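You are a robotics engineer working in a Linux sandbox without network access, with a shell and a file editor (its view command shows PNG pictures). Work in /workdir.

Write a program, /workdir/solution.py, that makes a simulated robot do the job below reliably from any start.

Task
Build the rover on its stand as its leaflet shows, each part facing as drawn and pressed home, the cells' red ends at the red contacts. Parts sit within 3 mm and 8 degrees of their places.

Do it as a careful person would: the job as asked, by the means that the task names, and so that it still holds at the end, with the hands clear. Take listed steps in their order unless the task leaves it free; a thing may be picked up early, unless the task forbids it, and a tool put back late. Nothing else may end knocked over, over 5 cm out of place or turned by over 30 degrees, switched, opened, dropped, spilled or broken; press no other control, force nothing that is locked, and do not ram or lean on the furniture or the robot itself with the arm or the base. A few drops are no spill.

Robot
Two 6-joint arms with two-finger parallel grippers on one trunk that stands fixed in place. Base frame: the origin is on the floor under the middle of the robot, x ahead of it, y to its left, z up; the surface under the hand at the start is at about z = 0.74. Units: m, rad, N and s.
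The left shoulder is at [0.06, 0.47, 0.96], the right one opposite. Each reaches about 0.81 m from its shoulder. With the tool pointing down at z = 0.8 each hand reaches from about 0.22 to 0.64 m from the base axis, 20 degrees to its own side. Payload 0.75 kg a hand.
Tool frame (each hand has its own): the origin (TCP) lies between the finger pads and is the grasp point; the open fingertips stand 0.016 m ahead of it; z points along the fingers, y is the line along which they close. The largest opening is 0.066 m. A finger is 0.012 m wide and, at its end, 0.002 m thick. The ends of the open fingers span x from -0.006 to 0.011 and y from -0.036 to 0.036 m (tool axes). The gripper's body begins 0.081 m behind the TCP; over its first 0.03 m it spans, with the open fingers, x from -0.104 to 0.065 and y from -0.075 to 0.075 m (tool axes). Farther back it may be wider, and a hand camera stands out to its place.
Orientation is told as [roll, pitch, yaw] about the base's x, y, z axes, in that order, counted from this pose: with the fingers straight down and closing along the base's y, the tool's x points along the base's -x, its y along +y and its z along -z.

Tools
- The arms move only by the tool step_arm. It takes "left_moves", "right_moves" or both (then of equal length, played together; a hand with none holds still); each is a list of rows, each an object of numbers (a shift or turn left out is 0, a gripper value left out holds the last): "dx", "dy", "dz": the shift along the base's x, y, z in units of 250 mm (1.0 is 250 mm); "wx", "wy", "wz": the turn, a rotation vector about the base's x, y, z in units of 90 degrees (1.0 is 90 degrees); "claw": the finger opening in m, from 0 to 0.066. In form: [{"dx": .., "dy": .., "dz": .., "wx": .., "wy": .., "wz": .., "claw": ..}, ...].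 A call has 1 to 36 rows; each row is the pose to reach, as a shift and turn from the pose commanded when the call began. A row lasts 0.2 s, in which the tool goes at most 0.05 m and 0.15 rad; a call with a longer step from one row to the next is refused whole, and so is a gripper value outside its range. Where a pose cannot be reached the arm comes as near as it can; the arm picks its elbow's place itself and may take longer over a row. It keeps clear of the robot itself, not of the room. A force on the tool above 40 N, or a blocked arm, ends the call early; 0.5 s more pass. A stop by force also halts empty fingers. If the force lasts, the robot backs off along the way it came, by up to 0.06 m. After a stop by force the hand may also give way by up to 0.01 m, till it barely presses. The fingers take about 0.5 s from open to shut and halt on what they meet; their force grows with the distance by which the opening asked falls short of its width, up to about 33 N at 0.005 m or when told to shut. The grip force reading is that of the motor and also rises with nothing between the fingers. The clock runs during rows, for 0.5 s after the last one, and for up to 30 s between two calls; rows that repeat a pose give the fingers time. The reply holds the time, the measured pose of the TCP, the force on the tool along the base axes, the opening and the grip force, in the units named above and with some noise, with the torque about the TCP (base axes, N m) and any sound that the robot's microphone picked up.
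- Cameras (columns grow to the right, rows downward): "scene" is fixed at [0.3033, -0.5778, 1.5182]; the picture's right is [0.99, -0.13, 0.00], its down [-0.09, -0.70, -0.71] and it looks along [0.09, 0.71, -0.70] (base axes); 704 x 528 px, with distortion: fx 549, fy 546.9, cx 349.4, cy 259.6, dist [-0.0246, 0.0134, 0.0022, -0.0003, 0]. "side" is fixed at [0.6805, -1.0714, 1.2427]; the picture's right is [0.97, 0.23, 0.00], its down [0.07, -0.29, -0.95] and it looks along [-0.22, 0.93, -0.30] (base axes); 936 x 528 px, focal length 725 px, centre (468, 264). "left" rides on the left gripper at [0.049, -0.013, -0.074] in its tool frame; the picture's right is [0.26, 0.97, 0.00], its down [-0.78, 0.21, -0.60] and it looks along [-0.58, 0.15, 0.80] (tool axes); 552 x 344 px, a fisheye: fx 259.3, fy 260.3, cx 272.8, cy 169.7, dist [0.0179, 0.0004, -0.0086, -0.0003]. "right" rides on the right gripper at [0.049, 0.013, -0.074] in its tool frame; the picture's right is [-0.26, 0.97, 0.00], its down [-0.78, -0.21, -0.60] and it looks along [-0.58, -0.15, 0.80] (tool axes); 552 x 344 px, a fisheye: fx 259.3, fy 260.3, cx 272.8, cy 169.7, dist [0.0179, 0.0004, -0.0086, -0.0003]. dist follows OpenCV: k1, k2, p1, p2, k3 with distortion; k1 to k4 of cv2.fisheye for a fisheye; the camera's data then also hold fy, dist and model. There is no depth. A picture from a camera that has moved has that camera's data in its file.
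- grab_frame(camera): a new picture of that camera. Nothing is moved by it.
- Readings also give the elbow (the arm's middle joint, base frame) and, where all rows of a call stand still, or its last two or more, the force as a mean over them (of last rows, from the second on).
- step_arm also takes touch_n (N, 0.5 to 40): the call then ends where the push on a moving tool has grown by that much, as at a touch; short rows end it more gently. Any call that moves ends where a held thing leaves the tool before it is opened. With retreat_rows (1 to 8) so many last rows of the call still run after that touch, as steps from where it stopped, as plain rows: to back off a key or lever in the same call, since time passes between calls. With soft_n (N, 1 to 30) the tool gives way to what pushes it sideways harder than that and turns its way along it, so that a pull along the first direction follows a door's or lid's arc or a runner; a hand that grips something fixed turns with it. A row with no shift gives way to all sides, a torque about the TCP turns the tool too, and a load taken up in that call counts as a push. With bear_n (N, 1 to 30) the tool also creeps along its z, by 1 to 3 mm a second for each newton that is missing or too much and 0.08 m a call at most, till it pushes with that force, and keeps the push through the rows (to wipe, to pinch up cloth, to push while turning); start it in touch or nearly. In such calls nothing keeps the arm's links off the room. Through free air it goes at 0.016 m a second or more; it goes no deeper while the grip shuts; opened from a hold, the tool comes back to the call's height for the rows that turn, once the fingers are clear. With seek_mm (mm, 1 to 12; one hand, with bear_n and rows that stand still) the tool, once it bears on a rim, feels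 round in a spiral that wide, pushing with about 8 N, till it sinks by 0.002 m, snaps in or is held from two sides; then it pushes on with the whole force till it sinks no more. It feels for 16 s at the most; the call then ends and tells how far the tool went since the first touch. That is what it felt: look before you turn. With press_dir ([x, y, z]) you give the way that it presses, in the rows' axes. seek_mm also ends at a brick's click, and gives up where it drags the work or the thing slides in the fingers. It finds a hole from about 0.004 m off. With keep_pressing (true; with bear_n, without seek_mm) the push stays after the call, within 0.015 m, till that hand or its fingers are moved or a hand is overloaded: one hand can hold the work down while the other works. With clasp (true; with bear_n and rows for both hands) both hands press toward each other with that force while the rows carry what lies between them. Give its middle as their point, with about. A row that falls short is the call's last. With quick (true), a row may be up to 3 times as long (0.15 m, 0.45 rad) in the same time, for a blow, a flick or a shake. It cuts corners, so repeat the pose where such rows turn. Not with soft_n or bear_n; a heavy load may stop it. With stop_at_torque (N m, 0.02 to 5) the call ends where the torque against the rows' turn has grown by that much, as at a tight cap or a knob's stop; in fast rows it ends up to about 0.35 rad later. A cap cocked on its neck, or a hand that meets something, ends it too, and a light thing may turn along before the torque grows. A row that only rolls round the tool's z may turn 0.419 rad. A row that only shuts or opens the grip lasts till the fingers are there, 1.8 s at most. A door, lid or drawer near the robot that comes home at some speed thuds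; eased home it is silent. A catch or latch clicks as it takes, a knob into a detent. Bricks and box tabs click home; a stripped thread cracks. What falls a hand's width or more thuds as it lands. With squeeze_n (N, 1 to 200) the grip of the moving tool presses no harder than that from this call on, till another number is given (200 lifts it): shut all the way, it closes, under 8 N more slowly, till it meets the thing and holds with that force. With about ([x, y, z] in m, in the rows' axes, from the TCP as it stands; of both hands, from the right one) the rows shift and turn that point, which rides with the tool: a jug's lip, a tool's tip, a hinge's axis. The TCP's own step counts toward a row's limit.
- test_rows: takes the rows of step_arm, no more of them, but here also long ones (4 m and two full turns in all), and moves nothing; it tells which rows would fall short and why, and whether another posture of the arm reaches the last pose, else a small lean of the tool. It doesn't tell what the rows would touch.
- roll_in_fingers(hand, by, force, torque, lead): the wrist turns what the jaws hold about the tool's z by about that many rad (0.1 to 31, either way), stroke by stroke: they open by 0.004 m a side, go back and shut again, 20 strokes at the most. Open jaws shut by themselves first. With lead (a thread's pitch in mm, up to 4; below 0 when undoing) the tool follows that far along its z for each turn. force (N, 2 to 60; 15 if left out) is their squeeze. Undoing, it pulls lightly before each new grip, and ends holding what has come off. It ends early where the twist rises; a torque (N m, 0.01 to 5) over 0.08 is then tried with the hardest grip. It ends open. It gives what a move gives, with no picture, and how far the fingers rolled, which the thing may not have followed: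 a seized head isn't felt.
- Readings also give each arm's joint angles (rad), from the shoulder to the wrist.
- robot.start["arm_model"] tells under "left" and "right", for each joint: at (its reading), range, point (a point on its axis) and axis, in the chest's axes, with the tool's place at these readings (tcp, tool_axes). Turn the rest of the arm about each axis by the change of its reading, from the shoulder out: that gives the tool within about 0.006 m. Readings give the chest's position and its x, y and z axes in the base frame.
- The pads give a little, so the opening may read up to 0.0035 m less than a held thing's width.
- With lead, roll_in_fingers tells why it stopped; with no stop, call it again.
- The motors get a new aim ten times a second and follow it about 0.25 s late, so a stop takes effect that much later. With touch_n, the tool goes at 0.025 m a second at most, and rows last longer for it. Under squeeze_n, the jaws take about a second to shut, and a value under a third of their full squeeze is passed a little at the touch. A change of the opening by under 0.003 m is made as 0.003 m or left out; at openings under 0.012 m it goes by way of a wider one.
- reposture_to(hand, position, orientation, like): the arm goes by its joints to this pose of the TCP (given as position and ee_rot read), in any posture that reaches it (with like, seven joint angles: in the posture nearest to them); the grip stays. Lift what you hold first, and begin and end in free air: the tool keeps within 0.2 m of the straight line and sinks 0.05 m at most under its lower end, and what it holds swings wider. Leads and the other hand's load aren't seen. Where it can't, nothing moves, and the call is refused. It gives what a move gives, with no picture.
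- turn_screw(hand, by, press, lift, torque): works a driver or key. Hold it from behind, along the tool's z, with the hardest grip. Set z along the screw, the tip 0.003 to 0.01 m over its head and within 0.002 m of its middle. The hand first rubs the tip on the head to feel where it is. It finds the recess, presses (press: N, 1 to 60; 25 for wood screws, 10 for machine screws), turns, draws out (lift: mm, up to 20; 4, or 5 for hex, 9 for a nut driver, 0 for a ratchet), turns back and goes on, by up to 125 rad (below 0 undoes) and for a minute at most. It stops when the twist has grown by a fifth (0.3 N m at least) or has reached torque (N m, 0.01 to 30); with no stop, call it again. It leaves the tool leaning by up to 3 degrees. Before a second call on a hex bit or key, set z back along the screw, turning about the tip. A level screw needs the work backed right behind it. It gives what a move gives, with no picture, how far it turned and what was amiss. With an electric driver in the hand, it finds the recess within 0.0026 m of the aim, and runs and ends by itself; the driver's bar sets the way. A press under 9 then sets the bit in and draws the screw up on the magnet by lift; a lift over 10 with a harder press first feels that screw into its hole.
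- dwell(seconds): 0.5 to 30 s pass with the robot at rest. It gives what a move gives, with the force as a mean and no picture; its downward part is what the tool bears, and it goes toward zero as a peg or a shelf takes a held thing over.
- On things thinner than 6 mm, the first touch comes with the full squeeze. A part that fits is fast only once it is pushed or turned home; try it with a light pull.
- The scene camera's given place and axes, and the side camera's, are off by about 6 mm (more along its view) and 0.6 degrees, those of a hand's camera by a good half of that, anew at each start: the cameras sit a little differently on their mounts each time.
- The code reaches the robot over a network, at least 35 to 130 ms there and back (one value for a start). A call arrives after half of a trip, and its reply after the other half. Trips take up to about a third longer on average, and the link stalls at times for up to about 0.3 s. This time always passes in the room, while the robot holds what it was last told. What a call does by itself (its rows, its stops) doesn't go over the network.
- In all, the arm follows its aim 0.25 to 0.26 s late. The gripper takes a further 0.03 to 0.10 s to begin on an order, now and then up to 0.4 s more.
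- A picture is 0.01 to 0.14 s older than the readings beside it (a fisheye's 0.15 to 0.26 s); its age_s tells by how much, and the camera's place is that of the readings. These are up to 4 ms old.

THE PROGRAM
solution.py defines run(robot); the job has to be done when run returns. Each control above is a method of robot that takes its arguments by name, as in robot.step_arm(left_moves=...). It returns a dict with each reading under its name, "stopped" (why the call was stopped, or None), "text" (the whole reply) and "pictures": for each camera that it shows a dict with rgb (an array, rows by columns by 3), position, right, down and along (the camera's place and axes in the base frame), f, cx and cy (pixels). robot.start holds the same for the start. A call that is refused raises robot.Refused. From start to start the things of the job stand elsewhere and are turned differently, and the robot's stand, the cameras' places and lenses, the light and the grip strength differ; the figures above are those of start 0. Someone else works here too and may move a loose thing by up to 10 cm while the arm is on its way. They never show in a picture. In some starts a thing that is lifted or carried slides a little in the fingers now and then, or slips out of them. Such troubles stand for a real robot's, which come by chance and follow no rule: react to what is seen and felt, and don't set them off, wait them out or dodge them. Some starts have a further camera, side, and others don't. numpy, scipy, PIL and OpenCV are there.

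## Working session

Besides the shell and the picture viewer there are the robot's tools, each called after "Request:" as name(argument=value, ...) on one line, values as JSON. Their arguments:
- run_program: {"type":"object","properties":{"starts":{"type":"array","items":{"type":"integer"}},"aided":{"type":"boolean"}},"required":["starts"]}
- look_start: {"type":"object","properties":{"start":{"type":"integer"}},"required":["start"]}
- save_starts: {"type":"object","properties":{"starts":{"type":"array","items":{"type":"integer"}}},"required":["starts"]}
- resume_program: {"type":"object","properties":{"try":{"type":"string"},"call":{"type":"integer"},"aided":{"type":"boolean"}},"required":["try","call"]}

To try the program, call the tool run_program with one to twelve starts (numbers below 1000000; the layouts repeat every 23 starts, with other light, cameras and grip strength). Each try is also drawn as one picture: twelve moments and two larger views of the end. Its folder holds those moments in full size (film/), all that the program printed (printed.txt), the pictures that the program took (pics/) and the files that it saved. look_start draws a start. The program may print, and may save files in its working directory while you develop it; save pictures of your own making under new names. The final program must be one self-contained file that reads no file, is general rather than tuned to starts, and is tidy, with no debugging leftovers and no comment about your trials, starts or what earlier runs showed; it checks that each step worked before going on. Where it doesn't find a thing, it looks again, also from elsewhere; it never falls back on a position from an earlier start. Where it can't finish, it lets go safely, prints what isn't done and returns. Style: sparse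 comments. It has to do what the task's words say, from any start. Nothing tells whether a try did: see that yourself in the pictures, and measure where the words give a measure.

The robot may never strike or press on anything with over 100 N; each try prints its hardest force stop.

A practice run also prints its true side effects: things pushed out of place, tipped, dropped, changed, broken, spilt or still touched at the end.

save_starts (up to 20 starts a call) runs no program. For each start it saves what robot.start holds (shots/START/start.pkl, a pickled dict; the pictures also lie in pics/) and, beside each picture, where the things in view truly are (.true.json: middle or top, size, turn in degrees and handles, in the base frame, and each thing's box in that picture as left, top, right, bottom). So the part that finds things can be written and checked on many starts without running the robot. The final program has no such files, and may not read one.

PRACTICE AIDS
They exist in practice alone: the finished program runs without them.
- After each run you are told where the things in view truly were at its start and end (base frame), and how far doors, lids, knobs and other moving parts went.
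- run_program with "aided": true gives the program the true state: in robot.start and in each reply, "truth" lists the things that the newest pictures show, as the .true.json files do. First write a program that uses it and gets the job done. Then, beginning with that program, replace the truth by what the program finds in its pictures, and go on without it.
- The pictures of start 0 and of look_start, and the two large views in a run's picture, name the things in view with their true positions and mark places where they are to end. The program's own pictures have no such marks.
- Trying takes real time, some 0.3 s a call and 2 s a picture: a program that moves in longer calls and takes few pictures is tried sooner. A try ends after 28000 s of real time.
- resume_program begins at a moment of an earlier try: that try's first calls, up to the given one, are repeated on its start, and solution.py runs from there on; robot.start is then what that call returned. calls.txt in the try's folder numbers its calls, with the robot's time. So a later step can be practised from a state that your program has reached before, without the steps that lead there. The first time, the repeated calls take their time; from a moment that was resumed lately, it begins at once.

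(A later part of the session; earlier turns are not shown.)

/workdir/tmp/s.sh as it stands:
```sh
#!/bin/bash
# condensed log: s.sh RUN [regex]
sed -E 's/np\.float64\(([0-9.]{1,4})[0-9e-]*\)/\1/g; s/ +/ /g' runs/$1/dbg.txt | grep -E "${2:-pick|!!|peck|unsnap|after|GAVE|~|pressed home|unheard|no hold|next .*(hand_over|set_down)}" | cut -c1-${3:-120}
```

```bash
cd /workdir; cp -r src tmp/src_035; for r in runs/035*; do tmp/s.sh $(basename $r) '!!|GAVE|~ stop|rake|thud|pop|stroke .*height|aside|heard: [^s]|peck .* [12]$|unsnapped|pressed home|no hold|slid|draw' 130; done
```

```text
 125 c50 p21 rake mast [178.4 109.5 8.8] [(None, 25.0), ('bumper', 14.1)]
 216 c96 p29 stroke bumper left [ 0. 130. 0.] height -0.8
 279 c127 p34 aside bumper right [0.2] [ -75.9 -294.5 6. ]
 550 c301 p72 rake lamp [153.5 16.8 12. ] [(None, 25.0), ('bumper', 11.2), ('mast', 11.3)]
 618 c334 p77 stroke bumper right [ -0. -130. 0.] height -0.8
 641 c344 p80 !! the lamp isn't where it was seen
 731 c383 p98 aside bumper right [0.5] [-116.8 -287.2 6. ]
 822 c438 p112 !! the lamp isn't where it was seen
 867 c468 p122 !! the lamp isn't between the fingers
 877 c474 p125 !! the lamp isn't where it was seen
1059 c587 p156 unsnapped computer [ 0.4 -0.5 2.2 -0. 1.7 -0.4]
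1100 c612 p163 pressed home computer True 0.8
1358 c767 p198 !! the range sensor can't be reached
1374 c774 p201 !! the range sensor can't be reached
1382 c778 p203 !! the range sensor can't be reached
1389 c782 p205 rake range sensor [ 212.3 -211.2 7.3] [(None, 25.0), ('bumper', 4.9), ('mast', 11.6)]
1451 c810 p210 stroke bumper right [-25.9 -96.6 0. ] height 0.0
1478 c821 p213 !! the range sensor isn't where it was seen
1495 c828 p216 aside bumper right [0.] [-104. -285.7 6. ]
 115 c45 p19 rake mast [187.8 -0. 8.8] [(None, 25.0), ('bumper', 21.8)]
 254 c114 p32 stroke bumper left [-25.9 96.6 0. ] height 17.1
 286 c126 p35 !! the mast isn't where it was seen
 301 c133 p38 aside bumper left [3.6] [-128.6 324.5 6. ]
 356 c164 p43 aside mast right [0.] [ -64.3 -289.1 9. ]
 571 c303 p72 ~ stopped in row 6 (left hand): the held thing left the tool; the commanded pose is now the measured one stopped in 
 573 c304 p73 !! the fuse has slipped out
 613 c327 p79 !! the fingers can't get round the fuse
 642 c345 p82 !! the fingers can't get round the fuse
 776 c417 p95 ~ stopped in row 18 (right hand): the force on the tool passed its limit at 47 N (the readings are from after the st
1402 c811 p182 aside range sensor right [0.] [ -87.9 -118. 7.4]
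 247 c132 p41 rake fuse [ 269.2 -227.6 2.4] [(None, 25.0), ('bumper', 4.6), ('mast', 7.4)]
 309 c165 p46 stroke bumper right [-91.9 -91.9 0. ] height 0.2
 335 c175 p49 !! the fuse isn't where it was seen
 382 c200 p55 aside bumper left [0.3] [-17.7 166.9 6. ]
 408 c213 p58 !! the fuse can't be reached
 417 c217 p60 !! the fuse can't be reached
 426 c221 p62 !! the fuse can't be reached
 512 c269 p71 ~ stopped in row 9 (left hand): the held thing left the tool; the commanded pose is now the measured one stopped in 
 516 c269 p71 !! the arm was stopped on its way
 516 c270 p72 !! the fuse has slipped out
 733 c395 p101 !! the lamp isn't where it was seen
1165 c676 p161 rake range sensor [152.8 39.5 7.4] [(None, 25.0), ('bumper', 25.1), ('mast', 19.6)]
1212 c699 p165 aside mast right [0.] [ -99.1 -129.5 9. ]
1227 c707 p166 !! the mast sat askew in the fingers
1257 c726 p169 ~ stopped in row 5 (right hand): the held thing left the tool; the commanded pose is now the measured one stopped i
1259 c727 p170 !! the mast has slipped out
1379 c793 p183 stroke mast left [ 33.6 125.6 0. ] height 1.7
1404 c803 p186 !! the range sensor isn't where it was seen
1538 c866 p216 aside mast left [0.] [ 19. 264.8 9. ]
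1561 c878 p219 !! the range sensor can't be reached
1568 c882 p221 !! the range sensor can't be reached
1576 c886 p223 !! the range sensor can't be reached
1584 c890 p225 rake range sensor [184.2 163. 7.4] [(None, 25.0), ('bumper', 6.3), ('mast', 5.7)]
1646 c916 p230 stroke mast left [ 0. 130. 0.] height 0.3
1675 c926 p233 !! the range sensor isn't where it was seen
1696 c933 p236 aside mast left [0.1] [ 18.8 288.4 9. ]
1740 c958 p241 ~ stopped in row 7 (left hand): the held thing left the tool; the commanded pose is now the measured one stopped in
1743 c958 p241 !! the arm was stopped on its way
1743 c959 p242 !! the bumper has slipped out
2246 c1250 p295 ~ stopped in row 18 (right hand): the held thing left the tool; the commanded pose is now the measured one heard: 
2250 c1250 p295 !! the arm was stopped on its way
2250 c1251 p296 !! the wheel has slipped out
 240 c128 p39 !! the fuse can't be reached
 875 c522 p125 rake range sensor [ 135.1 -152. 10. ] [(None, 25.0), ('bumper', 11.9), ('mast', 12.0)]
 898 c528 p128 !! the bumper isn't where it was seen
1033 c592 p141 stroke bumper right [ 33.6 -125.6 0. ] height 3.4
1058 c602 p143 rake range sensor [ 178.2 -267.9 8.1] [(None, 25.0), ('bumper', 0.0)]
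1088 c615 p144 stroke bumper right [ -0. -100. 0.] height 0.1
1110 c625 p147 aside bumper right [1.2] [ -55.9 -180.1 6. ]
1283 c728 p165 !! the fingers can't get round the range sensor
 117 c45 p19 rake mast [132.5 -17.9 10.5] [(None, 25.0), ('bumper', 15.9)]
 205 c90 p27 stroke bumper left [ 0. 130. 0.] height -0.5
 235 c102 p30 !! the mast isn't where it was seen
 297 c132 p38 aside bumper right [0.] [-110.3 -285.1 6. ]
 448 c232 p63 !! the fuse can't be reached
 453 c236 p65 !! the fuse can't be reached
 460 c240 p67 !! the fuse can't be reached
 627 c354 p88 slid [0.6 0. 0. 0. 0. 0. ]
 627 c354 p88 unsnapped fuse [-6.2 0.3 0.6 0.7 0.5 -1.8]
 649 c366 p94 !! the fuse doesn't reach its seat as it is held
 657 c368 p95 aside fuse left [4.1] [ -7.2 130.1 10. ]
 700 c430 p104 unsnapped motor board [-0.1 0.1 2.3 0.4 -1. -0.4]
 740 c455 p111 pressed home motor board True 1.8
 952 c585 p138 !! the left hand can't make out the range sensor
 974 c595 p141 !! the left hand can't make out the range sensor
 979 c597 p142 aside range sensor right [0.] [ -88.4 -108.6 7.4]
 604 c346 p87 rake heat sink [171.7 -21.4 8. ] [(None, 25.0), ('bumper', 9.8), ('mast', 10.1)]
 668 c377 p92 stroke bumper right [ -0. -130. 0.] height -2.8
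 718 c405 p97 aside bumper left [0.4] [ 13.6 254.2 6. ]
 924 c531 p124 !! the scanner isn't where it was seen
```

```bash
cd /workdir; grep -n "c4[01][0-9] " runs/035_start187/dbg.txt | cut -c1-330; echo; grep -n "c5[6-9][0-9] \|c6[0-3][0-9] " runs/035_start205/dbg.txt | cut -c1-170; grep -n "closed range" runs/035*/dbg.txt | cut -c1-120; cat tmp/c1.py
```

```text
143: 753 c408 p93 closed fuse [-0. -0.] gap 17.8 of 19.0 33.2
144: 760 c413 p94 grip fuse 1.36 gap 17.8 [ 2.9  0.  -1.5 -0.2 22.6 -0.1] 
145: 760 c413 p94 next fuse right [('finish', inf), ('set_down', 18.4)]
146: 776 c416 p95 grip fuse 1.81 gap 17.8 [ -2.8  -0.3   2.9   0.8 -21.8   0.1] 
147: 776 c417 p95   ~ stopped in row 18 (right hand): the force on the tool passed its limit at 47 N (the readings are from after the stop); the commanded pose is now the measured one stopped in row 18 (right hand): the force on the tool passed its limit at 47 N (the readings are from after the stop); the commanded pose is now t

217: 912 c565 p134 examine range sensor [1.5 1.5 1.5] [np.float64(1.290251449551677)] (np.float64(1.266242488903168), np.float64(0.04375662315318672))
218: 912 c565 p134 lies range sensor 367.4 135.7 0
219: 912 c565 p134 pick range sensor right cost 8.8 (0, 0) 10.0 [-1.   0.  -0.3] [0. 0. 3.] sunk -0.0 
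220: 930 c575 p135 closed range sensor [-1.8 -0.1] gap 9.0 of 10.0 32.6
221: 932 c577 p136 grip range sensor 1.29 gap 9.0 [ 0.3 -0.3  0.6  0.5  1.8  1.8] 
222: 932 c577 p136 next range sensor right [('finish', inf), ('hand_over', 8.6)]
223: 940 c580 p137 grip range sensor 0.56 gap 9.0 [ -2.8  -0.8   8.2  -1.  -12.9   1. ] 
224: 952 c585 p138 !! the left hand can't make out the range sensor
225: 952 c586 p139 grip range sensor 0.76 gap 9.0 [-0.4  0.9 -0.8 -0.7 -6.1 -0.3] 
226: 952 c586 p139 next range sensor right [('finish', inf), ('hand_over', 8.2)]
227: 962 c590 p140 grip range sensor 0.84 gap 9.0 [ 0.1 -0.  -1.9  0.2 -9.5  0.2] 
228: 974 c595 p141 !! the left hand can't make out the range sensor
229: 974 c596 p142 grip range sensor 0.92 gap 9.0 [  0.6   0.   -2.3   1.  -10.2   0.4] 
230: 979 c597 p142 aside range sensor right [0.] [ -88.4 -108.6    7.4]
231: 983 c599 p143 grip range sensor 1.04 gap 9.0 [ 0.4  0.  -0.6  1.  -4.6  0.2] 
232: 998 c610 p145 examine range sensor [1.4 1.4 1.3] [np.float64(1.1825237890430127)] (np.float64(6.368016113548194), np.float64(0.02500231285244856))
233: 998 c610 p145 lies range sensor 122.0 103.2 0
234: 998 c610 p145 pick range sensor right cost 8.2 (0, 0) 10.0 [-1.   0.   0.3] [0. 0. 3.] sunk 1.2 
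235:1015 c622 p146 closed range sensor [-0.5  0.6] gap 9.0 of 10.0 32.7
236:1017 c624 p147 grip range sensor 1.63 gap 9.0 [-0.3 -0.1  0.9  1.2  2.2  1. ] 
237:1017 c624 p147 next range sensor right [('finish', inf), ('hand_over', 8.1)]
238:1024 c626 p148 grip range sensor 1.61 gap 9.0 [ 0.3 -0.  -0.8 -0.3 -4.  -0.5] 
239:1042 c638 p149 closed range sensor [-0.1 -0.1] gap 43.7 of 45.0 32.7
runs/035_start185/dbg.txt:313:1647 c926 p234 closed range sensor [-0.4  1.2] gap 9.0 of 10.0 32.0
runs/035_start185/dbg.txt:317:1677 c945 p237 closed range sensor [-0.3  0.3] gap 43.7 of 45.0 31.4
runs/035_start187/dbg.txt:280:1401 c809 p181 closed range sensor [ 0.2 -0.3] gap 43.7 of 45.0 32.9
runs/035_start187/dbg.txt:312:1580 c917 p200 closed range sensor [0.6 1.4] gap 8.9 of 10.0 32.5
runs/035_start187/dbg.txt:316:1607 c934 p203 closed range sensor [ 0.4 -0.4] gap 43.7 of 45.0 33.4
runs/035_start188/dbg.txt:219:1076 c675 p143 closed range sensor [0.7 0.1] gap 8.8 of 10.0 33.1
runs/035_start188/dbg.txt:223:1105 c693 p146 closed range sensor [-3.2  0.3] gap 43.9 of 45.0 32.8
runs/035_start193/dbg.txt:337:1921 c1060 p262 closed range sensor [-4.  -0.4] gap 9.0 of 10.0 32.8
runs/035_start193/dbg.txt:341:1948 c1079 p265 closed range sensor [-4.9 -0.1] gap 43.7 of 45.0 32.9
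runs/035_start196/dbg.txt:248:1310 c743 p168 closed range sensor [-1.1  0.1] gap 8.8 of 10.0 33.2
runs/035_start196/dbg.txt:252:1342 c760 p171 closed range sensor [-0.7 -0.2] gap 43.7 of 45.0 33.3
runs/035_start203/dbg.txt:305:1396 c839 p196 closed range sensor [-1.1  0. ] gap 8.8 of 10.0 33.3
runs/035_start203/dbg.txt:309:1430 c859 p199 closed range sensor [ 0.9 -0. ] gap 43.6 of 45.0 33.0
runs/035_start205/dbg.txt:220: 930 c575 p135 closed range sensor [-1.8 -0.1] gap 9.0 of 10.0 32.6
runs/035_start205/dbg.txt:235:1015 c622 p146 closed range sensor [-0.5  0.6] gap 9.0 of 10.0 32.7
runs/035_start205/dbg.txt:239:1042 c638 p149 closed range sensor [-0.1 -0.1] gap 43.7 of 45.0 32.7
runs/035_start206/dbg.txt:233:1183 c691 p154 closed range sensor [ 0.8 -0.5] gap 8.8 of 10.0 31.1
runs/035_start206/dbg.txt:237:1210 c708 p157 closed range sensor [-3.4  0.2] gap 43.9 of 45.0 30.9
import sys; sys.path.insert(0,'/workdir')
from V import *
L=Log(sys.argv[1]); h=sys.argv[2]
for c in range(int(sys.argv[3]),int(sys.argv[4])):
    k,r=L.calls[c]
    if r is None: print(c+1,'pic',k); continue
    rows=k.get(h+'_moves')
    if not rows: continue
    T=reply_pose(r,h); print(c+1,'%.0f'%r['t'],len(rows),'cmd',row_step(rows[-1])[:3].round(1),'claw',rows[-1].get('claw'),'pos',T[:3,3].round(1),'z',T[:3,2].round(2),'gap %.1f'%(r[h+'_finger_gap']*1000),'F',np.round(r[h+'_ft_force'],1),'q3 %.2f'%motors(-1 if h=='left' else 1).solve(T)[0][2])
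```

```bash
cd /workdir; cat src/f_bench.py
```

```text
# ---------------------------------------------------------------- the bench

CHASSIS, FIXTURES, BENCH = Shape(chassis()), Shape(fixtures(), 2), Shape(bench(), 20)
LEAFLET, LEAFLET_FOOT, LEAFLET_LEAN = Shape(leaflet(), 5), Shape(leaflet_foot(), 10), pose(R=rot(30.5 * DEG * EY))
NEXT_STATION, PALM = Shape(next_station(), 100), Shape(palm(), 100)
STATION = [(CHASSIS, pose()), (FIXTURES, pose()), (BENCH, pose())]
MAT, TABLE = np.array([(-216, -452), (312, 433)]), np.array([(-216, -560), (400, 433)])
JOLT = np.diag([5, 0.5, 2, 0.5 * DEG, 2 * DEG, 0.5 * DEG]) ** 2
looks_of = functools.cache(Looks)


@functools.cache
def finger_shape(gap, colour="blind"):
    return Shape(fingers(gap, colour), 1 if colour == "black" else 10)


def supporter(shape, clues, edge_share=1.0):
    """A function that scores poses of a shape by the mean support of several pictures."""
    def score(Ts, spread):
        total = 0
        for clue in clues:
            faces, edges = clue.scores(looks_of(shape), Ts, spread)
            total = total + faces + edge_share * edges
        return total / len(clues)
    return score


def overhang(points):
    """How far points are beyond those from which a dropped part would stay on the table."""
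    return np.maximum(TABLE[0, 0] - points[..., 0], points[..., 1] - TABLE[1, 1]) + 75 + 0.4 * points[..., 2]


def find_station(picture):
    """How well the chassis shows, the station's pose in the base frame, and the picture posed in the station's."""
    picture = picture.posed(shifted(picture.T, (-450, 0, -740)), [(BENCH, pose())])
    score = supporter(CHASSIS, [Clues(picture, np.zeros(3), 600)])
    Ts = np.array([pose((x, y, 0), rot(EZ * yaw * DEG)) for x in range(-120, 121, 15)
                   for y in range(-300, 301, 15) for yaw in (-15, 0, 15)])
    Ts = Ts[np.argsort(-score(Ts, 16))[:6]]
    Ts, scores = anneal(score, Ts, CHASSIS.middle, np.outer([12, 8, 5, 3, 2], (1, 1, 0.3)), np.outer([6, 4, 2, 1, 1], EZ))
    T = fit_edges(CHASSIS, Ts[0], [(picture, [])], belief(10, (0.6, 0.6, 3)), (4, 3, 2), gap=2)[0]
    eye, seen = picture.T[:3, 3], apply(T, 57 * EZ)
    seen = eye + (seen - eye) * (eye[2] - 57) / (eye[2] - seen[2])
    return scores[0], pose(seen + (450, 0, 683), rot(EZ * rotvec(T)[2])), picture.posed(inv(T) @ picture.T, STATION)


class Bench:
    """The two arms and what is known of the things around them."""

    def __init__(self, robot, parts):
        self.link = Link(robot)
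        self.arms = [Arm(self.link, name) for name in ("left", "right")]
        self.parts, self.scene_camera, self.margin, self.leeway = parts, None, 45, 0.0
        self.easel = [(LEAFLET, pose((170, y, 0)) @ LEAFLET_LEAN) for y in (-200, 200)]
        self.rover, self.walls = pose(), [(NEXT_STATION, pose())]

    def other(self, arm):
        return self.arms[1 - self.arms.index(arm)]

    def remoteness(self, spots):
        return np.min([length((spots - arm.chain.shoulder)[..., :2]) for arm in self.arms], 0)

    def bodies(self, *but):
        return [(CHASSIS, self.rover)] + STATION[1:] + self.easel + [
            (part.shape, part.T) for part in self.parts if part.T is not None and not part.holder and part not in but]

    def obstacles(self, *but):
        return self.bodies(*but) + self.walls

    def hands(self, *but):
        """The hands and what they hold, as bodies."""
        found = []
        for arm in self.arms:
            tool = arm.tool
            if arm not in but:
                found += [(finger_shape(round(arm.gap) or -2), tool), (PALM, tool)]
            if arm.load and arm.load not in but:
                found.append((arm.load.shape, tool @ arm.load.grip))
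        return found

    # ------------------------------------------------------------ moving

    def bulk(self, arm, q, gap=None):
        """Spheres that fill an arm's hand, forearm and load at many joint readings."""
        Ts = arm.chain.forward(q + arm.calibration.offsets)
        error = between(arm.chain.forward(q[0] + arm.calibration.offsets), arm.calibration.predict(q[0])[0])
        Ts[:, :3, 3] += error[:3]
        groups = [hand_at(Ts, arm.gap if gap is None else gap, arm.side), arm.limb(q)]
        if arm.load:
            points = apply(arm.load.grip, arm.load.skin)
            groups.append((points @ Ts[:, :3, :3].transpose(0, 2, 1) + Ts[:, None, :3, 3], np.ones(len(points))))
        return np.concatenate([c for c, _ in groups], 1), np.concatenate([r for _, r in groups])

    def room(self, arm, q, gap=None):
        """Clearance from the bench, the things on it and the other arm."""
        centres, radii = self.bulk(arm, q, gap)
        other = self.other(arm)
        theirs, sizes = self.bulk(other, other.q[None])
        return np.min([clearance(self.obstacles(), centres, radii, self.margin + 5), arm.pedestal_room(q) - 8,
                       sphere_gap(centres, radii, theirs[0], sizes)], 0)

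    def route(self, arm, goal, gap=None):
        """Joint waypoints that keep clear of everything, or None."""
        begin = arm.q
        ends = [self.room(arm, q[None], gap)[0] for q in (begin, goal)]
        lifts = [np.array([0, -a, b, 0, 0, 0]) for a, b in ((0, 0), (0.12, 0.04), (0.25, 0.15), (0.45, 0.4))]
        routes = [[begin, begin + a, goal + b, goal] for a in lifts for b in lifts]
        rises = [q + np.clip(arm.turns(q, np.r_[40 * EZ, 0, 0, 0], PAD), -0.3, 0.3) for q in (begin, goal)]
        routes += [[begin, rises[0], rises[0] + a, end + b, end, goal]
                   for a in lifts[:3] for b in lifts[:3] for end in (goal, rises[1])]
        routes.sort(key=lambda r: np.abs(np.diff(r, axis=0)).sum())
        for _ in range(120):
            a, b = (lifts[RANDOM.integers(4)] + RANDOM.normal(size=6) * (0.1, 0.05, 0.15, 0.1, 0.15, 0) for _ in "ab")
            middle = (begin + goal) / 2
            middle[:3] += RANDOM.random() * (arm.home[:3] - middle[:3]) + lifts[RANDOM.integers(4)][:3]
            routes.append([begin, begin + a * RANDOM.random(), middle, goal + b * RANDOM.random(), goal])
        best, fallback = -self.margin, None
        for route in routes:
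            inner = np.array(route[1:-1])
            if (inner[:, [2, 4]] < (min(0.5, begin[2], goal[2]), min(0.2, begin[4]))).any() or not within_range(inner):
                continue
            q = np.vstack([np.linspace(a, b, int((np.abs(b - a) * (40, 40, 30, 15, 15, 8)).max()) + 2)
                           for a, b in zip(route, route[1:])])
            tips = arm.chain.forward(q + arm.calibration.offsets)[:, :3, 3]
            way = np.r_[0, np.cumsum(length(np.diff(tips, axis=0)))]
            room = self.room(arm, q, gap)
            short = (room - np.minimum(self.margin, np.minimum(ends[0] + 0.2 * way, ends[1] + 0.2 * (way[-1] - way)) - 2)).min()
            if arm.load:
                risk = overhang(tips)
                short = min(short, -0.03 * (risk.max() - max(risk[0], risk[-1], 0) - 15))
            if short >= 0:
                return route[1:]
            if short > best and room.min() >= min(6, min(ends) - 1):
                best, fallback = short, route[1:]
        return fallback

    def travel(self, arm, goal, claw=None, pace=1.0):
        route = self.route(arm, goal, claw)
        if route is None:
            raise Trouble("no free way for the arm")
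        if not arm.follow(route, pace, claw):
            raise Trouble("the arm was stopped on its way")

    @staticmethod
    def berth(arm):
        """Where an arm waits: off to its side, or with a load, over the mat."""
        if arm.load:
            return arm.joints(pose((-90, -310 * arm.side, 170), TOOL_DOWN))
        return np.r_[arm.home[:3], 0, arm.home[4], np.clip(arm.q[5], -1.5, 1.5)]

    def parked(self, arm):
        return np.abs(arm.q - self.berth(arm))[:3].max() < 0.15

    def park(self, arm):
        if not self.parked(arm):
            self.travel(arm, self.berth(arm))

    # ------------------------------------------------------------ seeing

    def viewpoints(self, arm, marks, distance, elevation=60, unlike=(), but=(), avoid=None):
        """Joint readings from which the hand's camera has some spots in view, with their costs, best first."""
        marks, directions = np.atleast_2d(marks).astype(float), sphere_points(260)
        target, directions = marks.mean(0), directions[directions[:, 2] > 0.25]
        bodies = self.bodies(*but) + self.hands(arm, *but)
        hidden = np.mean([cast(bodies, mark, directions)[0] < distance for mark in marks], 0)
        cost = 2 * np.abs(np.arcsin(directions[:, 2]) - elevation * DEG) + 6 * hidden
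        for eye in unlike:
            cost += 4 * (directions @ unit(eye - target)) ** 6
        sight = swing((-0.36, -0.1 * arm.side, 1), EZ)
        R = np.array([swing(EZ, -d) for d in directions])[:, None] @ about(2, np.arange(16) * np.pi / 8) @ sight
        found = []
        for stretch in (1, 1.25, 1.6):
            Ts = poses((target + directions * distance * stretch)[:, None] - R @ arm.mount[:3, 3], R)
            q, strain = arm.strain(Ts)
            total = cost[:, None] + strain + 5 * (stretch - 1) + 0.5 * np.abs(q - arm.q).max(-1)
            found.append(np.c_[total.ravel(), q.reshape(-1, 6)])
        found = np.vstack(found)
        found = found[np.argsort(found[:, 0])[:np.isfinite(found[:, 0]).sum()]]
        for k in range(0, len(found), 200):
            some = found[k:k + 200]
            if avoid:
                some = some[sphere_gap(*self.bulk(arm, some[:, 1:], 66), *avoid) > 45]
            if len(some) > 3:
                some = some[self.room(arm, some[:, 1:], None if arm.load else 66) > 0.7 * self.margin]
            if len(some) > 3:
                return some[:, 1:], some[:, 0]
        return [], [np.inf]

    def go_to_view(self, arm, marks, distance, **wishes):
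        for q in self.viewpoints(arm, marks, distance, **wishes)[0][:12:3]:
            route = self.route(arm, q, None if arm.load else 66)
            if route and arm.follow(route, claw=None if arm.load else 66):
                return
        raise Trouble("no place to look from")

    def posed(self, arm, picture, q, *but):
        if arm.grey is not None:
            picture.grey = arm.grey
        tool = arm.calibration.predict(q)[0]
        picture.hands = self.hands(arm, *but) + [(finger_shape(round(arm.gap) or -2), tool)]
        picture = picture.posed(tool @ arm.mount, self.bodies(*but) + picture.hands)
        arm.grey = picture.grey
        return picture

    def look(self, arm, *but):
        """A picture from a hand; where it shows the chassis, it also teaches the arm where it is."""
        picture, q = self.link.picture(arm.name), arm.q
        picture.sighted = self.sight_chassis(arm, self.posed(arm, picture, q), q)
        return self.posed(arm, picture, q, *but)

    def sight_chassis(self, arm, picture, q):
        tool, covariance = arm.calibration.predict(q)
        if np.linalg.norm(picture.T[:3, 3] - CHASSIS.middle) > 450:
            return False
        M = lever(self.rover[:3, 3] - tool[:3, 3])
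        covariance = M @ covariance @ M.T
        doubt, T = np.sqrt(np.trace(covariance[:3, :3])), self.rover
        views = [(picture, [body for body in picture.bodies if body[0] is not CHASSIS])]
        score = supporter(CHASSIS, [Clues(picture.posed(picture.T, [(BENCH, pose())] + picture.hands), CHASSIS.middle, 200)])
        if doubt > 6:
            Ts = np.array([nudged(T, step) for step in RANDOM.multivariate_normal(np.zeros(6), 1.5 * covariance, 600)])
            Ts = Ts[np.argsort(-score(Ts, 16))[:6]]
            T = anneal(score, Ts, CHASSIS.middle, (10, 8, 6, 4, 3, 2, 2, 1), (4, 3, 3, 2, 2, 1.5, 1, 1), 40)[0][0]
        widths = (8, 5, 3, 2) if doubt > 2.5 else (4, 2)
        fit = fit_edges(CHASSIS, T, views, np.linalg.inv(2 * covariance), widths, self.rover, 4)
        if doubt < 4:
            fit = self.track_chassis(fit, views, score, covariance)
        T, info, (outline,) = fit
        dbg_sight(arm, self, T, outline, doubt)
        if outline.weights.sum() < 60 or outline.weights.mean() < 0.25:
            return False
        arm.calibration.add(q, self.rover @ inv(T) @ tool, M.T @ (info / 4) @ M)
        return True

    def track_chassis(self, fit, views, score, covariance):
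        """Notes where the chassis has slid or tipped on its stand, if this fit would put the arm far from its place."""
        Ts = np.array([nudged(self.rover, np.array([x, 0, z, 0, tilt * DEG, 0]))
                       for x in range(-24, 25, 2) for z, tilt in ((0, 0), (3, 2.5), (3, -2.5), (-3, 2.5), (-3, -2.5))])
        prior = np.linalg.inv(2 * covariance + 4 * JOLT)
        rival = fit_edges(CHASSIS, Ts[score(Ts, 3).argmax()], views, prior, (8, 5, 3, 2), self.rover, 4)
        T, info, (outline,) = rival
        step, scatter = between(self.rover, T), covariance + np.linalg.inv(info / 4 + belief(50, 20))
        pull = np.linalg.solve(scatter + JOLT, step)
        surprise, edges = step @ (np.linalg.solve(scatter, step) - pull), outline.weights
        dbg_jolt(self, fit, rival, surprise, JOLT @ pull)
        if surprise < 20 or edges.mean() < 0.3 or edges.sum() < max(100, 0.97 * fit[2][0].weights.sum()):
            return fit
        T = nudged(self.rover, JOLT @ pull)
        self.rover = T if length(rotvec(T)) > DEG else pose(T[0, 3] * EX)
        dbg("slid", ang(between(pose(), self.rover)))
        for part in self.parts:
            if part.seat:
                part.T = self.rover @ part.seat.T
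        return rival

    def overview(self):
        picture = self.link.picture("scene")
        picture.hands = self.hands()
        return picture.posed(self.scene_camera, self.bodies() + picture.hands)

    # ------------------------------------------------------------ getting ready

    def set_up(self):
        """Finds the station and the easel and calibrates both arms; gives the pictures taken."""
        found = []
        for turn in (0, 0.6, -0.6):
            for arm in self.arms:
                arm.follow([arm.home + (turn, 0, 0, 0, 0, 0)], claw=66)
            found.append(find_station(self.link.picture("scene")))
            dbg("station", turn, found[-1][0], found[-1][1][:3, 3])
            if found[-1][0] > 0.45:
                break
        score, origin, scene = max(found, key=lambda station: station[0])
        if score < 0.1:
            raise Trouble("the chassis isn't in sight")
        self.scene_camera = scene.T
        self.walls.append((Shape([box("blind", (PEDESTAL[0] - 300, 0), (300, 620), (600, PEDESTAL[1]))], 100), inv(origin)))
        for arm in self.arms:
            arm.set_origin(origin)
        pictures = [scene]
        for arm in self.arms:
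            pictures += self.calibrate(arm)
            self.park(arm)
        self.find_easel(pictures)
        self.margin = 20
        return pictures

    def calibrate(self, arm):
        shots = []
        for x, distance, elevation in ((0, 250, 60), (-40, 220, 45), (30, 220, 60), (-30, 210, 75)):
            self.go_to_view(arm, (x, 0, 95), distance - 35, elevation=elevation, unlike=[p.T[:3, 3] for p, _ in shots])
            shots.append((self.posed(arm, self.link.picture(arm.name), arm.q), arm.q))
        self.fit_mount(arm, [picture for picture, _ in shots])
        waiting = shots
        for _ in range(2):
            waiting = [(picture, q) for picture, q in waiting if not self.sight_chassis(arm, self.posed(arm, picture, q), q)]
        if len(waiting) > 2:
            raise Trouble(f"the {arm.name} hand can't make out the chassis")
        return [self.posed(arm, picture, q) for picture, q in shots]

    @staticmethod
    def fit_mount(arm, pictures):
        """Finds how the camera sits on the hand from the outline of the fingers."""
        views = [(picture.posed(arm.mount, []), []) for picture in pictures]
        T = fit_edges(finger_shape(66, "black"), pose(), views, belief(3, 0.3), (30, 16, 8, 4, 2), gap=4, rim=True)[0]
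        arm.mount = inv(T) @ arm.mount

    def find_easel(self, pictures):
        known = STATION + [(Shape(back_wall(), 500), pose())]
        clues = [Clues(picture.posed(picture.T, known), np.array([300.0, 0, 130]), 700) for picture in pictures]
        score = supporter(LEAFLET, clues, 2.0)
        Ts = np.array([[pose((x, y, 0), rot(EZ * yaw * DEG)) @ LEAFLET_LEAN
                        for x in range(150, 351, 20) for yaw in range(-18, 19, 6)] for y in range(-250, 251, 25)])
        Ts = np.array([row[score(row, 30).argmax()] for row in Ts])
        for sizes, count in (((20, 14, 10), 10), ((12, 10, 8), 5), ((8, 6, 5, 4, 3), 3)):
            # The leaflet's long edges fit wherever it stands along them, so that is tried out anew each time.
            Ts = np.concatenate([Ts, [Ts[0] @ pose(y * EY) for y in range(-150, 151, 10)]])
            Ts = Ts[np.argsort(-score(Ts, sizes[0]))[:count]]
            Ts = anneal(score, Ts, np.zeros(3), np.outer(sizes, (1, 1, 0)), np.outer(sizes, EZ) / 4)[0]
        self.easel = [(LEAFLET, Ts[0]), (LEAFLET_FOOT, Ts[0] @ inv(LEAFLET_LEAN))]
```

```bash
cd /workdir; sed -n 100,165p runs/035_start187/dbg.txt | cut -c1-190; OMP_NUM_THREADS=1 python tmp/c1.py 035_start187 right 405 428; cat tmp/ps.py
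```

```text
 474 c242 p61 peck cell 0
 484 c250 p61   feel [ 0.5 -0.1  5.5] push 4.5 [-0.8 -1.3  5.1]
 484 c251 p61   ~ None heard: snap
 485 c251 p61   press [-0.6  0.2 -4.9] push 5.8 [ 4.1 -3.4  6.4] 1
 491 c258 p64 after cell True 2 0.90 [-0.1  0.2  1.3] 0.4 w [6.  6.3] rss 460
 508 c264 p66 examine fuse [2.  1.9 1.9] [np.float64(1.2557183482382366)] (np.float64(1.6610870355668368), np.float64(0.06442132551003657))
 508 c264 p66 lies fuse 201.1 90.9 0
 508 c264 p66 pick fuse right cost 17.5 (0, 0) 19.0 [-1.  0.  0.] [ 3.6 -0.  15. ] sunk 0.5 
 523 c273 p67 closed fuse [-1.9  0.5] gap 17.8 of 19.0 32.4
 524 c275 p68 grip fuse 1.50 gap 17.8 [-1.2 -0.3 -0.2  0.1 -4.   0.4] 
 524 c275 p68 next fuse right [('finish', inf), ('set_down', 17.2)]
 535 c278 p69 grip fuse 1.80 gap 17.8 [-0.4  0.2  1.2 -0.4  2.  -0.5] 
 548 c288 p71 examine fuse [1.8 1.8 1.8] [np.float64(1.4112114105390934)] (np.float64(3.269046860222294), np.float64(0.10445198388935834))
 548 c288 p71 lies fuse 240.8 86.5 0
 554 c289 p71 pick fuse left cost 14.0 (0, 0) 19.0 [ 1. -0.  0.] [-3.6  0.  10. ] sunk 0.5 
 560 c292 p72   jolt? 16 n 139 100 [-1.   0.1  1.   0.  -0.3  1.1]
 571 c302 p72 closed fuse [ 1.2 -0.1] gap 17.8 of 19.0 32.6
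 571 c303 p72   ~ stopped in row 6 (left hand): the held thing left the tool; the commanded pose is now the measured one stopped in row 6 (left hand): the held thing left the tool; the comma
 573 c304 p73 grip fuse -0.09 gap 0.0 [ 0.   0.3 -0.3  0.   0.4  0.3] 
 573 c304 p73 !! the fuse has slipped out
 585 c311 p76 identify fuse [-152.    37.9    5. ] [1.8 1.7] 3
 596 c315 p78 examine fuse [1.9 1.9 1.9] [np.float64(1.1797258877862797)] (np.float64(0.9544873943755414), np.float64(0.07757673286261058))
 596 c315 p78 lies fuse 229.3 94.1 0
 596 c315 p78 pick fuse left cost 13.5 (0, 0) 19.0 [-1.  0.  0.] [ 3.6 -0.  10. ] sunk -0.2 
 613 c327 p79 !! the fingers can't get round the fuse
 621 c332 p81 examine fuse [1.9 1.8 1.8] [np.float64(1.5491270838592521)] (np.float64(1.756324662355941), np.float64(0.01686108001989207))
 621 c332 p81 lies fuse 230.2 91.8 0
 621 c332 p81 pick fuse left cost 16.4 (0, 0) 19.0 [-1.  0.  0.] [ 3.6 -0.  10. ] sunk -0.2 
 642 c345 p82 !! the fingers can't get round the fuse
 650 c350 p84 examine fuse [1.8 1.8 1.7] [np.float64(1.3989551237792597)] (np.float64(0.0), np.float64(0.01956593409815252))
 650 c350 p84 lies fuse 230.2 91.7 0
 657 c351 p84 pick fuse right cost 16.9 (0, 0) 19.0 [-1.  0.  0.] [ 3.6  0.  15. ] sunk -0.4 
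 673 c362 p85 closed fuse [-1.2 -0.5] gap 17.8 of 19.0 32.8
 674 c364 p86 grip fuse 1.95 gap 17.8 [ 0.3 -0.2 -0.1 -0.6 -0.4 -0.1] 
 674 c364 p86 next fuse right [('finish', inf), ('set_down', 16.2)]
 690 c367 p87 grip fuse 1.73 gap 17.8 [-0.4  0.1 -1.1 -0.   6.9 -0.3] 
 704 c378 p89 examine fuse [2.  2.  1.9] [np.float64(1.5047806728106312)] (np.float64(2.476886796113534), np.float64(0.037893441319589716))
 704 c378 p89 lies fuse 241.6 96.6 0
 711 c379 p89 pick fuse left cost 10.1 (0, 0) 20.0 [ 1. -0.  0.] [-3.6  0.  10. ] sunk 0.3 
 726 c391 p90 closed fuse [-0.3  0.2] gap 18.9 of 20.0 9.7
 728 c393 p91 grip fuse 1.54 gap 18.9 [-0.7  0.2  0.2 -0.3  3.6  0.3] 
 728 c393 p91 next fuse left [('finish', inf), ('hand_over', 8.6)]
 736 c396 p92 grip fuse 1.30 gap 18.9 [ 1.6  0.   1.   0.5 -1.6 -0.9] 
 753 c408 p93 closed fuse [-0. -0.] gap 17.8 of 19.0 33.2
 760 c413 p94 grip fuse 1.36 gap 17.8 [ 2.9  0.  -1.5 -0.2 22.6 -0.1] 
 760 c413 p94 next fuse right [('finish', inf), ('set_down', 18.4)]
 776 c416 p95 grip fuse 1.81 gap 17.8 [ -2.8  -0.3   2.9   0.8 -21.8   0.1] 
 776 c417 p95   ~ stopped in row 18 (right hand): the force on the tool passed its limit at 47 N (the readings are from after the stop); the commanded pose is now the measured one stopped in
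 793 c425 p97 examine fuse [1.9 1.8 1.8] [np.float64(1.3201386821384657)] (np.float64(29.444326556931063), np.float64(0.08596834085343456))
 793 c425 p97 lies fuse 220.7 119.0 0
 798 c426 p97 pick fuse left cost 10.1 (0, 0) 20.0 [-1.  0.  0.] [ 3.6 -0.  10. ] sunk 0.7 
 803 c428 p98   jolt? 1132 n 144 108 [-16.1   0.1   5.7   0.3  -6.6  -0. ]
 811 c435 p98 closed fuse [1.3 0.3] gap 18.9 of 20.0 10.0
 813 c437 p99 grip fuse 1.66 gap 18.9 [-0.9 -0.1  0.4  0.6 -1.6 -0.5] 
 813 c437 p99 next fuse left [('finish', inf), ('hand_over', 8.9)]
 822 c440 p100 grip fuse 1.43 gap 18.9 [-0.4  0.   0.9 -0.5  0.5  0.7] 
 840 c452 p101 closed fuse [-0.4 -0.4] gap 17.8 of 19.0 32.6
 849 c457 p102 grip fuse 1.76 gap 17.8 [-0.2 -0.   1.1 -0.   1.4  0. ] 
 849 c457 p102 next fuse right [('finish', 0.6)]
 858 c460 p103 grip fuse 1.66 gap 17.8 [-0.4 -0.2  0.7  0.4 -1.3 -0.2] 
 865 c462 p103   eyes 207.57077098160335 91.19951646073604
 865 c464 p105 watch fuse 0.96 gap 17.8 [ 1.   0.3 -1.9 -0.2 -0.2  0.5] 
 865 c464 p105 peck fuse 0
 874 c472 p105   feel [1.8 1.8 6.6] push 8.6 [-3.  -3.   9.5]
 875 c473 p105   feel [0.4 1.2 6.5] push 3.3 [1.3 1.9 4.2]
 879 c474 p105   feel [-0.2  0.1  5.7] push 4.6 [-0.7  0.5  5.5]
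406 751 2 cmd [ 2.1  0.7 -0.8] claw None pos [363.7  87.9 849.5] z [ 0.74  0.53 -0.42] gap 27.8 F [-1.  -2.7  1.5] q3 1.51
407 752 2 cmd [ 2.4  0.4 -1. ] claw None pos [365.4  89.1 847.9] z [ 0.74  0.52 -0.42] gap 27.8 F [-1.8 -3.3  1. ] q3 1.50
408 753 3 cmd [0. 0. 0.] claw 0.0 pos [365.9  89.4 847.7] z [ 0.74  0.52 -0.42] gap 17.8 F [-1.5 -1.8  1.5] q3 1.50
413 pic right
414 772 20 cmd [  38.7 -357.1  115.8] claw None pos [ 407.  -264.9  964.8] z [ 0.62  0.12 -0.77] gap 17.8 F [ 2.5  1.7 -0.5] q3 2.19
415 776 19 cmd [ -99.2  207.4 -187.4] claw None pos [304.8 -62.  780.8] z [ 0.01  0.58 -0.81] gap 17.8 F [-1.6 -0.6  1.1] q3 1.98
416 pic right
417 781 19 cmd [ -6.4  -6.6 -32.5] claw None pos [306.4 -63.4 768. ] z [ 0.01  0.81 -0.58] gap 17.8 F [-2.4 -1.2  4.8] q3 2.09
418 782 2 cmd [-1.6 -0.3 -0.5] claw None pos [307.  -61.7 770.4] z [ 0.01  0.82 -0.57] gap 17.8 F [1.  0.1 0.2] q3 2.09
419 783 2 cmd [-2.2 -1.9 -1.8] claw None pos [306.6 -62.6 771.3] z [ 0.02  0.83 -0.56] gap 17.8 F [-1.1 -0.8 11.4] q3 2.10
420 785 3 cmd [0. 0. 0.] claw 0.0238 pos [306.5 -62.6 771.4] z [ 0.02  0.83 -0.56] gap 23.7 F [-0.5  0.   0.2] q3 2.10
421 787 6 cmd [ 7.5 -2.9 52. ] claw None pos [309.6 -67.6 811. ] z [ 0.02  0.83 -0.55] gap 23.7 F [ 1.9  1.1 -1.7] q3 2.14
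422 789 8 cmd [ 6.7 -2.5  4. ] claw 0.066 pos [313.9 -74.9 810.8] z [ 0.03  0.59 -0.81] gap 65.9 F [-0.1 -0.3 -1.2] q3 2.02
423 pic right
424 793 14 cmd [-7.7 52.5 -0.9] claw 0.066 pos [311.3 -19.1 820.7] z [ 0.19 -0.39 -0.9 ] gap 65.9 F [-3.  -4.3  0.2] q3 0.87
425 pic right
426 798 16 cmd [ -10.5 -463.7  188.1] claw None pos [ 302.3 -475.7 1011.1] z [ 0.01 -0.   -1.  ] gap 65.9 F [ 2.1 -0.3  0.5] q3 2.12
428 pic left
# sheet of whole pictures with the believed outlines: ps.py RUN i j k ...
import sys; sys.path.insert(0,'/workdir')
from V import *
L=Log(sys.argv[1]); ims=[]
for i in map(int,sys.argv[2:]):
    p=L.pic(i); outl=[Outline(p,s,T,[b for b in p.bodies if b[1] is not T],3) for s,T in p.bodies if s is CHASSIS or any(s is k.shape for k in KINDS.values())]
    im=overlay(p,[o for o in outl if len(o.pixels)],1.4 if p.rgb.shape[1]<600 else 1.1); cv2.putText(im,'p%d'%i,(3,14),0,.5,(255,255,0),1); ims.append(im)
sheet(ims,2)
```

```bash
cd /workdir; cat src/h_search.py; cat tmp/ms.py
```

```text
# ---------------------------------------------------------------- finding parts

LOOKOUTS = [(-90, 110), (-90, 300), (150, 320), (170, 120), (-90, -130), (-70, -340), (190, -340), (190, -130)]
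FAINTEST = 0.25
ABOUT_FACE = pose(R=rot(np.pi * EZ))


class Missing(Trouble):
    """A part isn't where it was thought to be."""

    def __init__(self, part, why):
        super().__init__(f"the {part.name} {why}")
        self.part = part


def next_door(points):
    return points[..., 1] < MAT[0, 1] - 10


def visibility(picture, points):
    pixels, reach = picture.project(points), length(points - picture.T[:3, 3])
    return np.mean(picture.inside(pixels) & (sample(picture.backdrop[0], pixels) > reach - 12))


def facing(part, T, pictures):
    """How much pictures speak for the mast's lens being where pose T has it rather than on the head's other side."""
    total = 0.0
    for picture in pictures if part.name == "mast" else ():
        eye, spots = picture.T[:3, 3], apply(T, RANDOM.uniform((-18, -14, 77), (18, 14, 99), (600, 3)))
        pixels = picture.project(spots)
        light, shown = picture.tones(sample(picture.smooth, pixels))[:, 0], picture.inside(pixels)
        hits = [cast([(part.shape, A)] + picture.bodies, eye, unit(spots - eye)) for A in (T, T @ ABOUT_FACE)]
        colours = [np.where(shown & (colour >= 0), np.take(COLOUR_NAMES, colour), "") for _, colour, _, _ in hits]
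        head = light[(colours[0] == "grey") & (colours[1] == "grey")]
        for k, sign in enumerate((1, -1)):
            lens = light[(colours[k] == "black") & (hits[k][3] == 0) & np.isin(colours[1 - k], ("grey", "mat"))]
            if len(lens) > 5 and len(head) > 30 and np.median(head) > -0.8:
                total += sign * min(len(lens) / 30, 1) * np.clip((np.median(head) - np.median(lens)) / 0.35 - 1, -1, 1)
    return total


class Chart:
    """Gathers the hints of several pictures on a grid between two corners of the bench."""

    def __init__(self, pictures, easel, corners):
        z, x, y = np.meshgrid((5, 15, 30, 66, 92), *(np.arange(low, high, 4.0) for low, high in zip(*corners)), indexing="ij")
        self.pictures, self.points, self.size, self.rays = pictures, np.c_[x.ravel(), y.ravel(), z.ravel()], z.shape, []
        index = np.flatnonzero((np.abs(self.points[:, :2]) < (125, 60)).all(1) | (self.points[:, 2] < 50))
        index = index[clearance(easel, self.points[index, None] * (1, 1, 0), np.zeros(1), 5) > 4]
        self.weight = np.full(len(self.points), 0.4)
        for picture in pictures:
            pixels, reach = picture.project(self.points[index]), length(self.points[index] - picture.T[:3, 3])
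            scale = picture.focal[0] / reach
            shown = picture.inside(pixels) & (sample(picture.backdrop[0], pixels) > reach - 15) & (scale > 0.45)
            self.rays.append((index[shown], pixels[shown], np.minimum(scale[shown], 1)))
            self.weight[index[shown]] += self.rays[-1][2]

    def spots(self, kind, taken):
        """Places where the pictures agree on a kind's colours, or on unexplained edges; best first."""
        value, points = np.zeros(len(self.points)), self.points
        for picture, (index, pixels, weight) in zip(self.pictures, self.rays):
            hint = picture.hint(kind.keys)
            for shape, T in taken:
                corners = picture.project(apply(T, shape.vertices))
                if picture.inside(corners).any() and np.ptp(corners, axis=0).max() < 400:
                    outline = cv2.convexHull(corners.round().astype(np.int32))
                    cv2.polylines(cv2.fillConvexPoly(hint, outline, 0), [outline], True, 0, 7)
            value[index] += weight * np.sqrt(sample(hint, pixels))
        value = (value / self.weight) ** 2 * (1 - points[:, 2] / 400)
        value = np.ravel([cv2.GaussianBlur(layer, (0, 0), kind.shape.radius / 16 + 0.3) for layer in value.reshape(self.size)])
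        value[(np.abs(points[:, 1]) > 398) | (points[:, 0] < -192)] *= 0.35
        if not kind.keys:
            # Without a colour to go by, a part can't be told from the things of the next station.
            value[next_door(points)] = 0
        found, top = [], value.max()
        while len(found) < (6 if kind.keys else 10) and value.max() > max(0.15 * top, 0.003):
            found.append(points[value.argmax()])
            value[np.linalg.norm(points[:, :2] - found[-1][:2], axis=1) < min(kind.shape.radius + 8, 38)] = 0
        return found


class Finder(Bench):
    """Finds the parts and keeps track of them."""

    def refreshed(self, picture, *but):
        return picture.posed(picture.T, self.bodies(*but) + picture.hands)

    def witnesses(self, pictures, spot, part):
        """The pictures that show a spot best, with all else that is known drawn in."""
        points = spot + sphere_points(30) * (1, 1, 0.2) * part.shape.radius
        worth = [visibility(p, points) ** 2 * p.focal[0] / np.linalg.norm(spot - p.T[:3, 3]) for p in pictures]
        return [self.refreshed(pictures[k], part) for k in np.argsort(worth)[:-5:-1] if worth[k] > 0.25 * max(worth)]

    def identify(self, part, chart):
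        """Searches a chart's pictures for a part; gives the support for the place found."""
        kind, pictures, best = part.kind, chart.pictures, 0.12
        taken = [(other.shape, other.T) for other in self.parts if other.T is not None and not other.holder] + part.dismissed
        for T in RACKED.get(part.name, ()):
            spot = apply(T, part.shape.middle)
            views, free = self.witnesses(pictures, spot, part), all(apart(T, other)[0] > 15 for _, other in taken)
            if views and free and kind.scorer(views, spot, 10)(T[None], 3)[0] > FAINTEST:
                part.T = T
                return 1.0
        for spot in chart.spots(kind, taken):
            views = self.witnesses(pictures, spot, part)
            if views:
                Ts, scores = kind.guesses(kind.scorer(views, spot, 35), spot, 4 + part.shape.radius / 4)
                scores *= (1 if len(views) > 1 else 0.8) * (0.5 if next_door(spot) else 1)
                if scores[0] > best:
                    part.T, best = Ts[0], scores[0]
                dbg("identify", part.name, spot, scores[:2], len(views))
            if best > 1.1:
                break
        return best

    def confirm(self, part, chart, support):
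        """Takes a close look where a part was seen only faintly, and at the next likeliest places if it isn't there."""
        for _ in range(3):
            if part.T is None or support > 0.55:
                return
            try:
                return self.examine(part)
            except Missing:
                part.T = None
                support = self.identify(part, chart)
        part.T = part.T if support > 0.55 else None

    def lost(self):
        return [part for name in KINDS for part in self.parts if part.name == name and part.T is None and not part.holder]

    def observer(self, spot, distance, **wishes):
        """Brings the hand that has the better view of a spot there."""
        costs = [self.viewpoints(arm, spot, distance, **wishes)[1][0] + 1.5 * self.parked(arm) + 100 * bool(arm.load)
                 for arm in self.arms]
        arm = self.arms[np.argmin(costs)]
        self.park(self.other(arm))
        self.go_to_view(arm, spot, distance, **wishes)
        return arm

    def survey(self, near=None, pictures=()):
        """Looks for the parts whose place isn't known: round a spot first, then all over the bench."""
        rounds = [(LOOKOUTS, 75, MAT), (np.array(LOOKOUTS[::-1]) * 1.1 + (15, 0), 55, TABLE)]
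        if near is not None:
            near = np.clip(near[:2], *MAT)
            rounds.insert(0, (near + np.outer((-1, 1), (0, 40)), 65, np.clip(near + np.outer((-1, 1), (180, 180)), *TABLE)))
        margin, self.margin = self.margin, 45
        for spots, elevation, corners in rounds:
            pictures = list(pictures)
            for spot in spots:
                try:
                    arm = self.observer(np.r_[spot, 10], 290, elevation=elevation, unlike=[p.T[:3, 3] for p in pictures[-1:]])
                    pictures.append(self.look(arm))
                except Trouble:
                    continue
            for arm in self.arms:
                self.park(arm)
            chart = Chart(pictures + [self.overview()], self.easel, corners)
            for part, support in [(part, self.identify(part, chart)) for part in self.lost()]:
                self.confirm(part, chart, support)
            if not self.lost():
                break
        self.margin = margin

    def search(self, parts):
        """Looks everywhere for one of these parts, also where they were ruled out."""
        for part in parts:
            part.dismissed = []
        self.survey()
        if all(part.T is None for part in parts):
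            raise Trouble(f"no {parts[0].name} is in sight")

    def examine(self, part):
        """Looks at a loose part from close by and fixes its pose."""
        spot, views, scores = part.middle, [], [0]
        for elevation in (70, 45, 50):
            try:
                eyes = [view.T[:3, 3] for view in views]
                arm = self.observer(spot, 120 + part.shape.radius, elevation=elevation, unlike=eyes, but=[part])
            except Trouble:
                continue
            views.append(self.look(arm, part))
            if elevation < 70:
                Ts, scores = part.kind.guesses(part.kind.scorer(views, spot, 20), spot, 6, [part.T])
                rival = [s for T, s in zip(Ts, scores) if part.kind.gap(Ts[0], T)[1] > 25 * DEG]
                dbg("examine", part.name, scores[:3], rival[:1], part.kind.gap(part.T, Ts[0]))
                if scores[0] > 0.5 and max(rival, default=0) < 0.9 * scores[0]:
                    break
        if scores[0] < (0.85 if next_door(spot) else 0.4 if part.kind.keys else 0.28):
            part.dismissed = part.dismissed[-2:] + [(part.shape, part.T)]
            raise Missing(part, "isn't where it was seen")
        part.T = fit_edges(part.shape, Ts[0], [(p, p.bodies) for p in views], belief(4, 6), (6, 4, 2), gap=2, slack=0.8)[0]
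        part.facing = facing(part, part.T, views)
        dbg_facing(part)
        if part.facing < -0.5:
            part.facing = 0.0
            part.T = self.match(part, part.T @ ABOUT_FACE, views, 3, 4)[0]
        self.walls[0] = NEXT_STATION, pose(min(part.middle[1] + 450, 0) * EY)

    def sunk(self, part):
        """How far a part seems to lie below or above what it stands on, where that is an error of sight."""
        feet = apply(part.T, part.kind.corners)
        feet = feet[feet[:, 2] < feet[:, 2].min() + 1]
        gaps = np.array([cast(self.bodies(part), foot + 4.5 * EZ, -EZ[None])[0][0] - 4.5 for foot in feet])
        gaps = gaps[gaps < 2.5]
        return np.median(gaps) if len(gaps) else min(feet[0, 2], 0)

    @staticmethod
    def match(part, T, pictures, shift, turn, R=np.eye(3)):
        """A part's pose in some pictures, near T by these errors along the axes R, and the support for it."""
        shape, middle = part.shape, apply(T, part.shape.middle)
        prior, M = belief(shift, turn, R), lever(middle - T[:3, 3])
        clues = [Clues(picture, middle, shape.radius + 3 * np.max(shift)) for picture in pictures]
        support = supporter(shape, clues, 1.0 if part.kind.keys else 2.0)

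        def score(Ts, spread):
            steps = np.c_[Ts[:, :3, :3] @ shape.middle + Ts[:, :3, 3] - middle,
                          Rotation.from_matrix(Ts[:, :3, :3] @ T[:3, :3].T).as_rotvec()]
            return support(Ts, spread) - 0.01 * ((steps @ prior) * steps).sum(1)

        scale = np.array([1, 0.7, 0.5, 0.3, 0.2])
        Ts, scores = anneal(score, np.array([T] * 3), shape.middle, scale * np.max(shift), scale * np.max(turn), 50)
        found, *_ = fit_edges(shape, Ts[0], [(p, p.bodies) for p in pictures], M.T @ prior @ M, (5, 3, 2), T, 2, 0.3)
        if scores[0] > FAINTEST:
            part.facing += facing(part, found, pictures)
        dbg_match(part, T, found, pictures, _[1], scores[0])
        return found, scores[0]
# sheet of match overlays: ms.py RUN first last
import sys,glob,cv2,numpy as np
fs=[f for f in sorted(glob.glob(f'/workdir/runs/{sys.argv[1]}/m/*.jpg')) if int(sys.argv[2])<=int(f.split('/')[-1][:3])<=int(sys.argv[3])]
ims=[]
for f in fs:
    im=cv2.imread(f); h=im.shape[0]; ims+=[im[:,k:k+h] for k in range(0,im.shape[1],h)]
ims=ims[:30]; nc=6 if len(ims)>8 else 4
while len(ims)%nc: ims.append(ims[0]*0)
cv2.imwrite('/workdir/tmp/a.png',np.vstack([np.hstack(ims[i:i+nc]) for i in range(0,len(ims),nc)]))
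```

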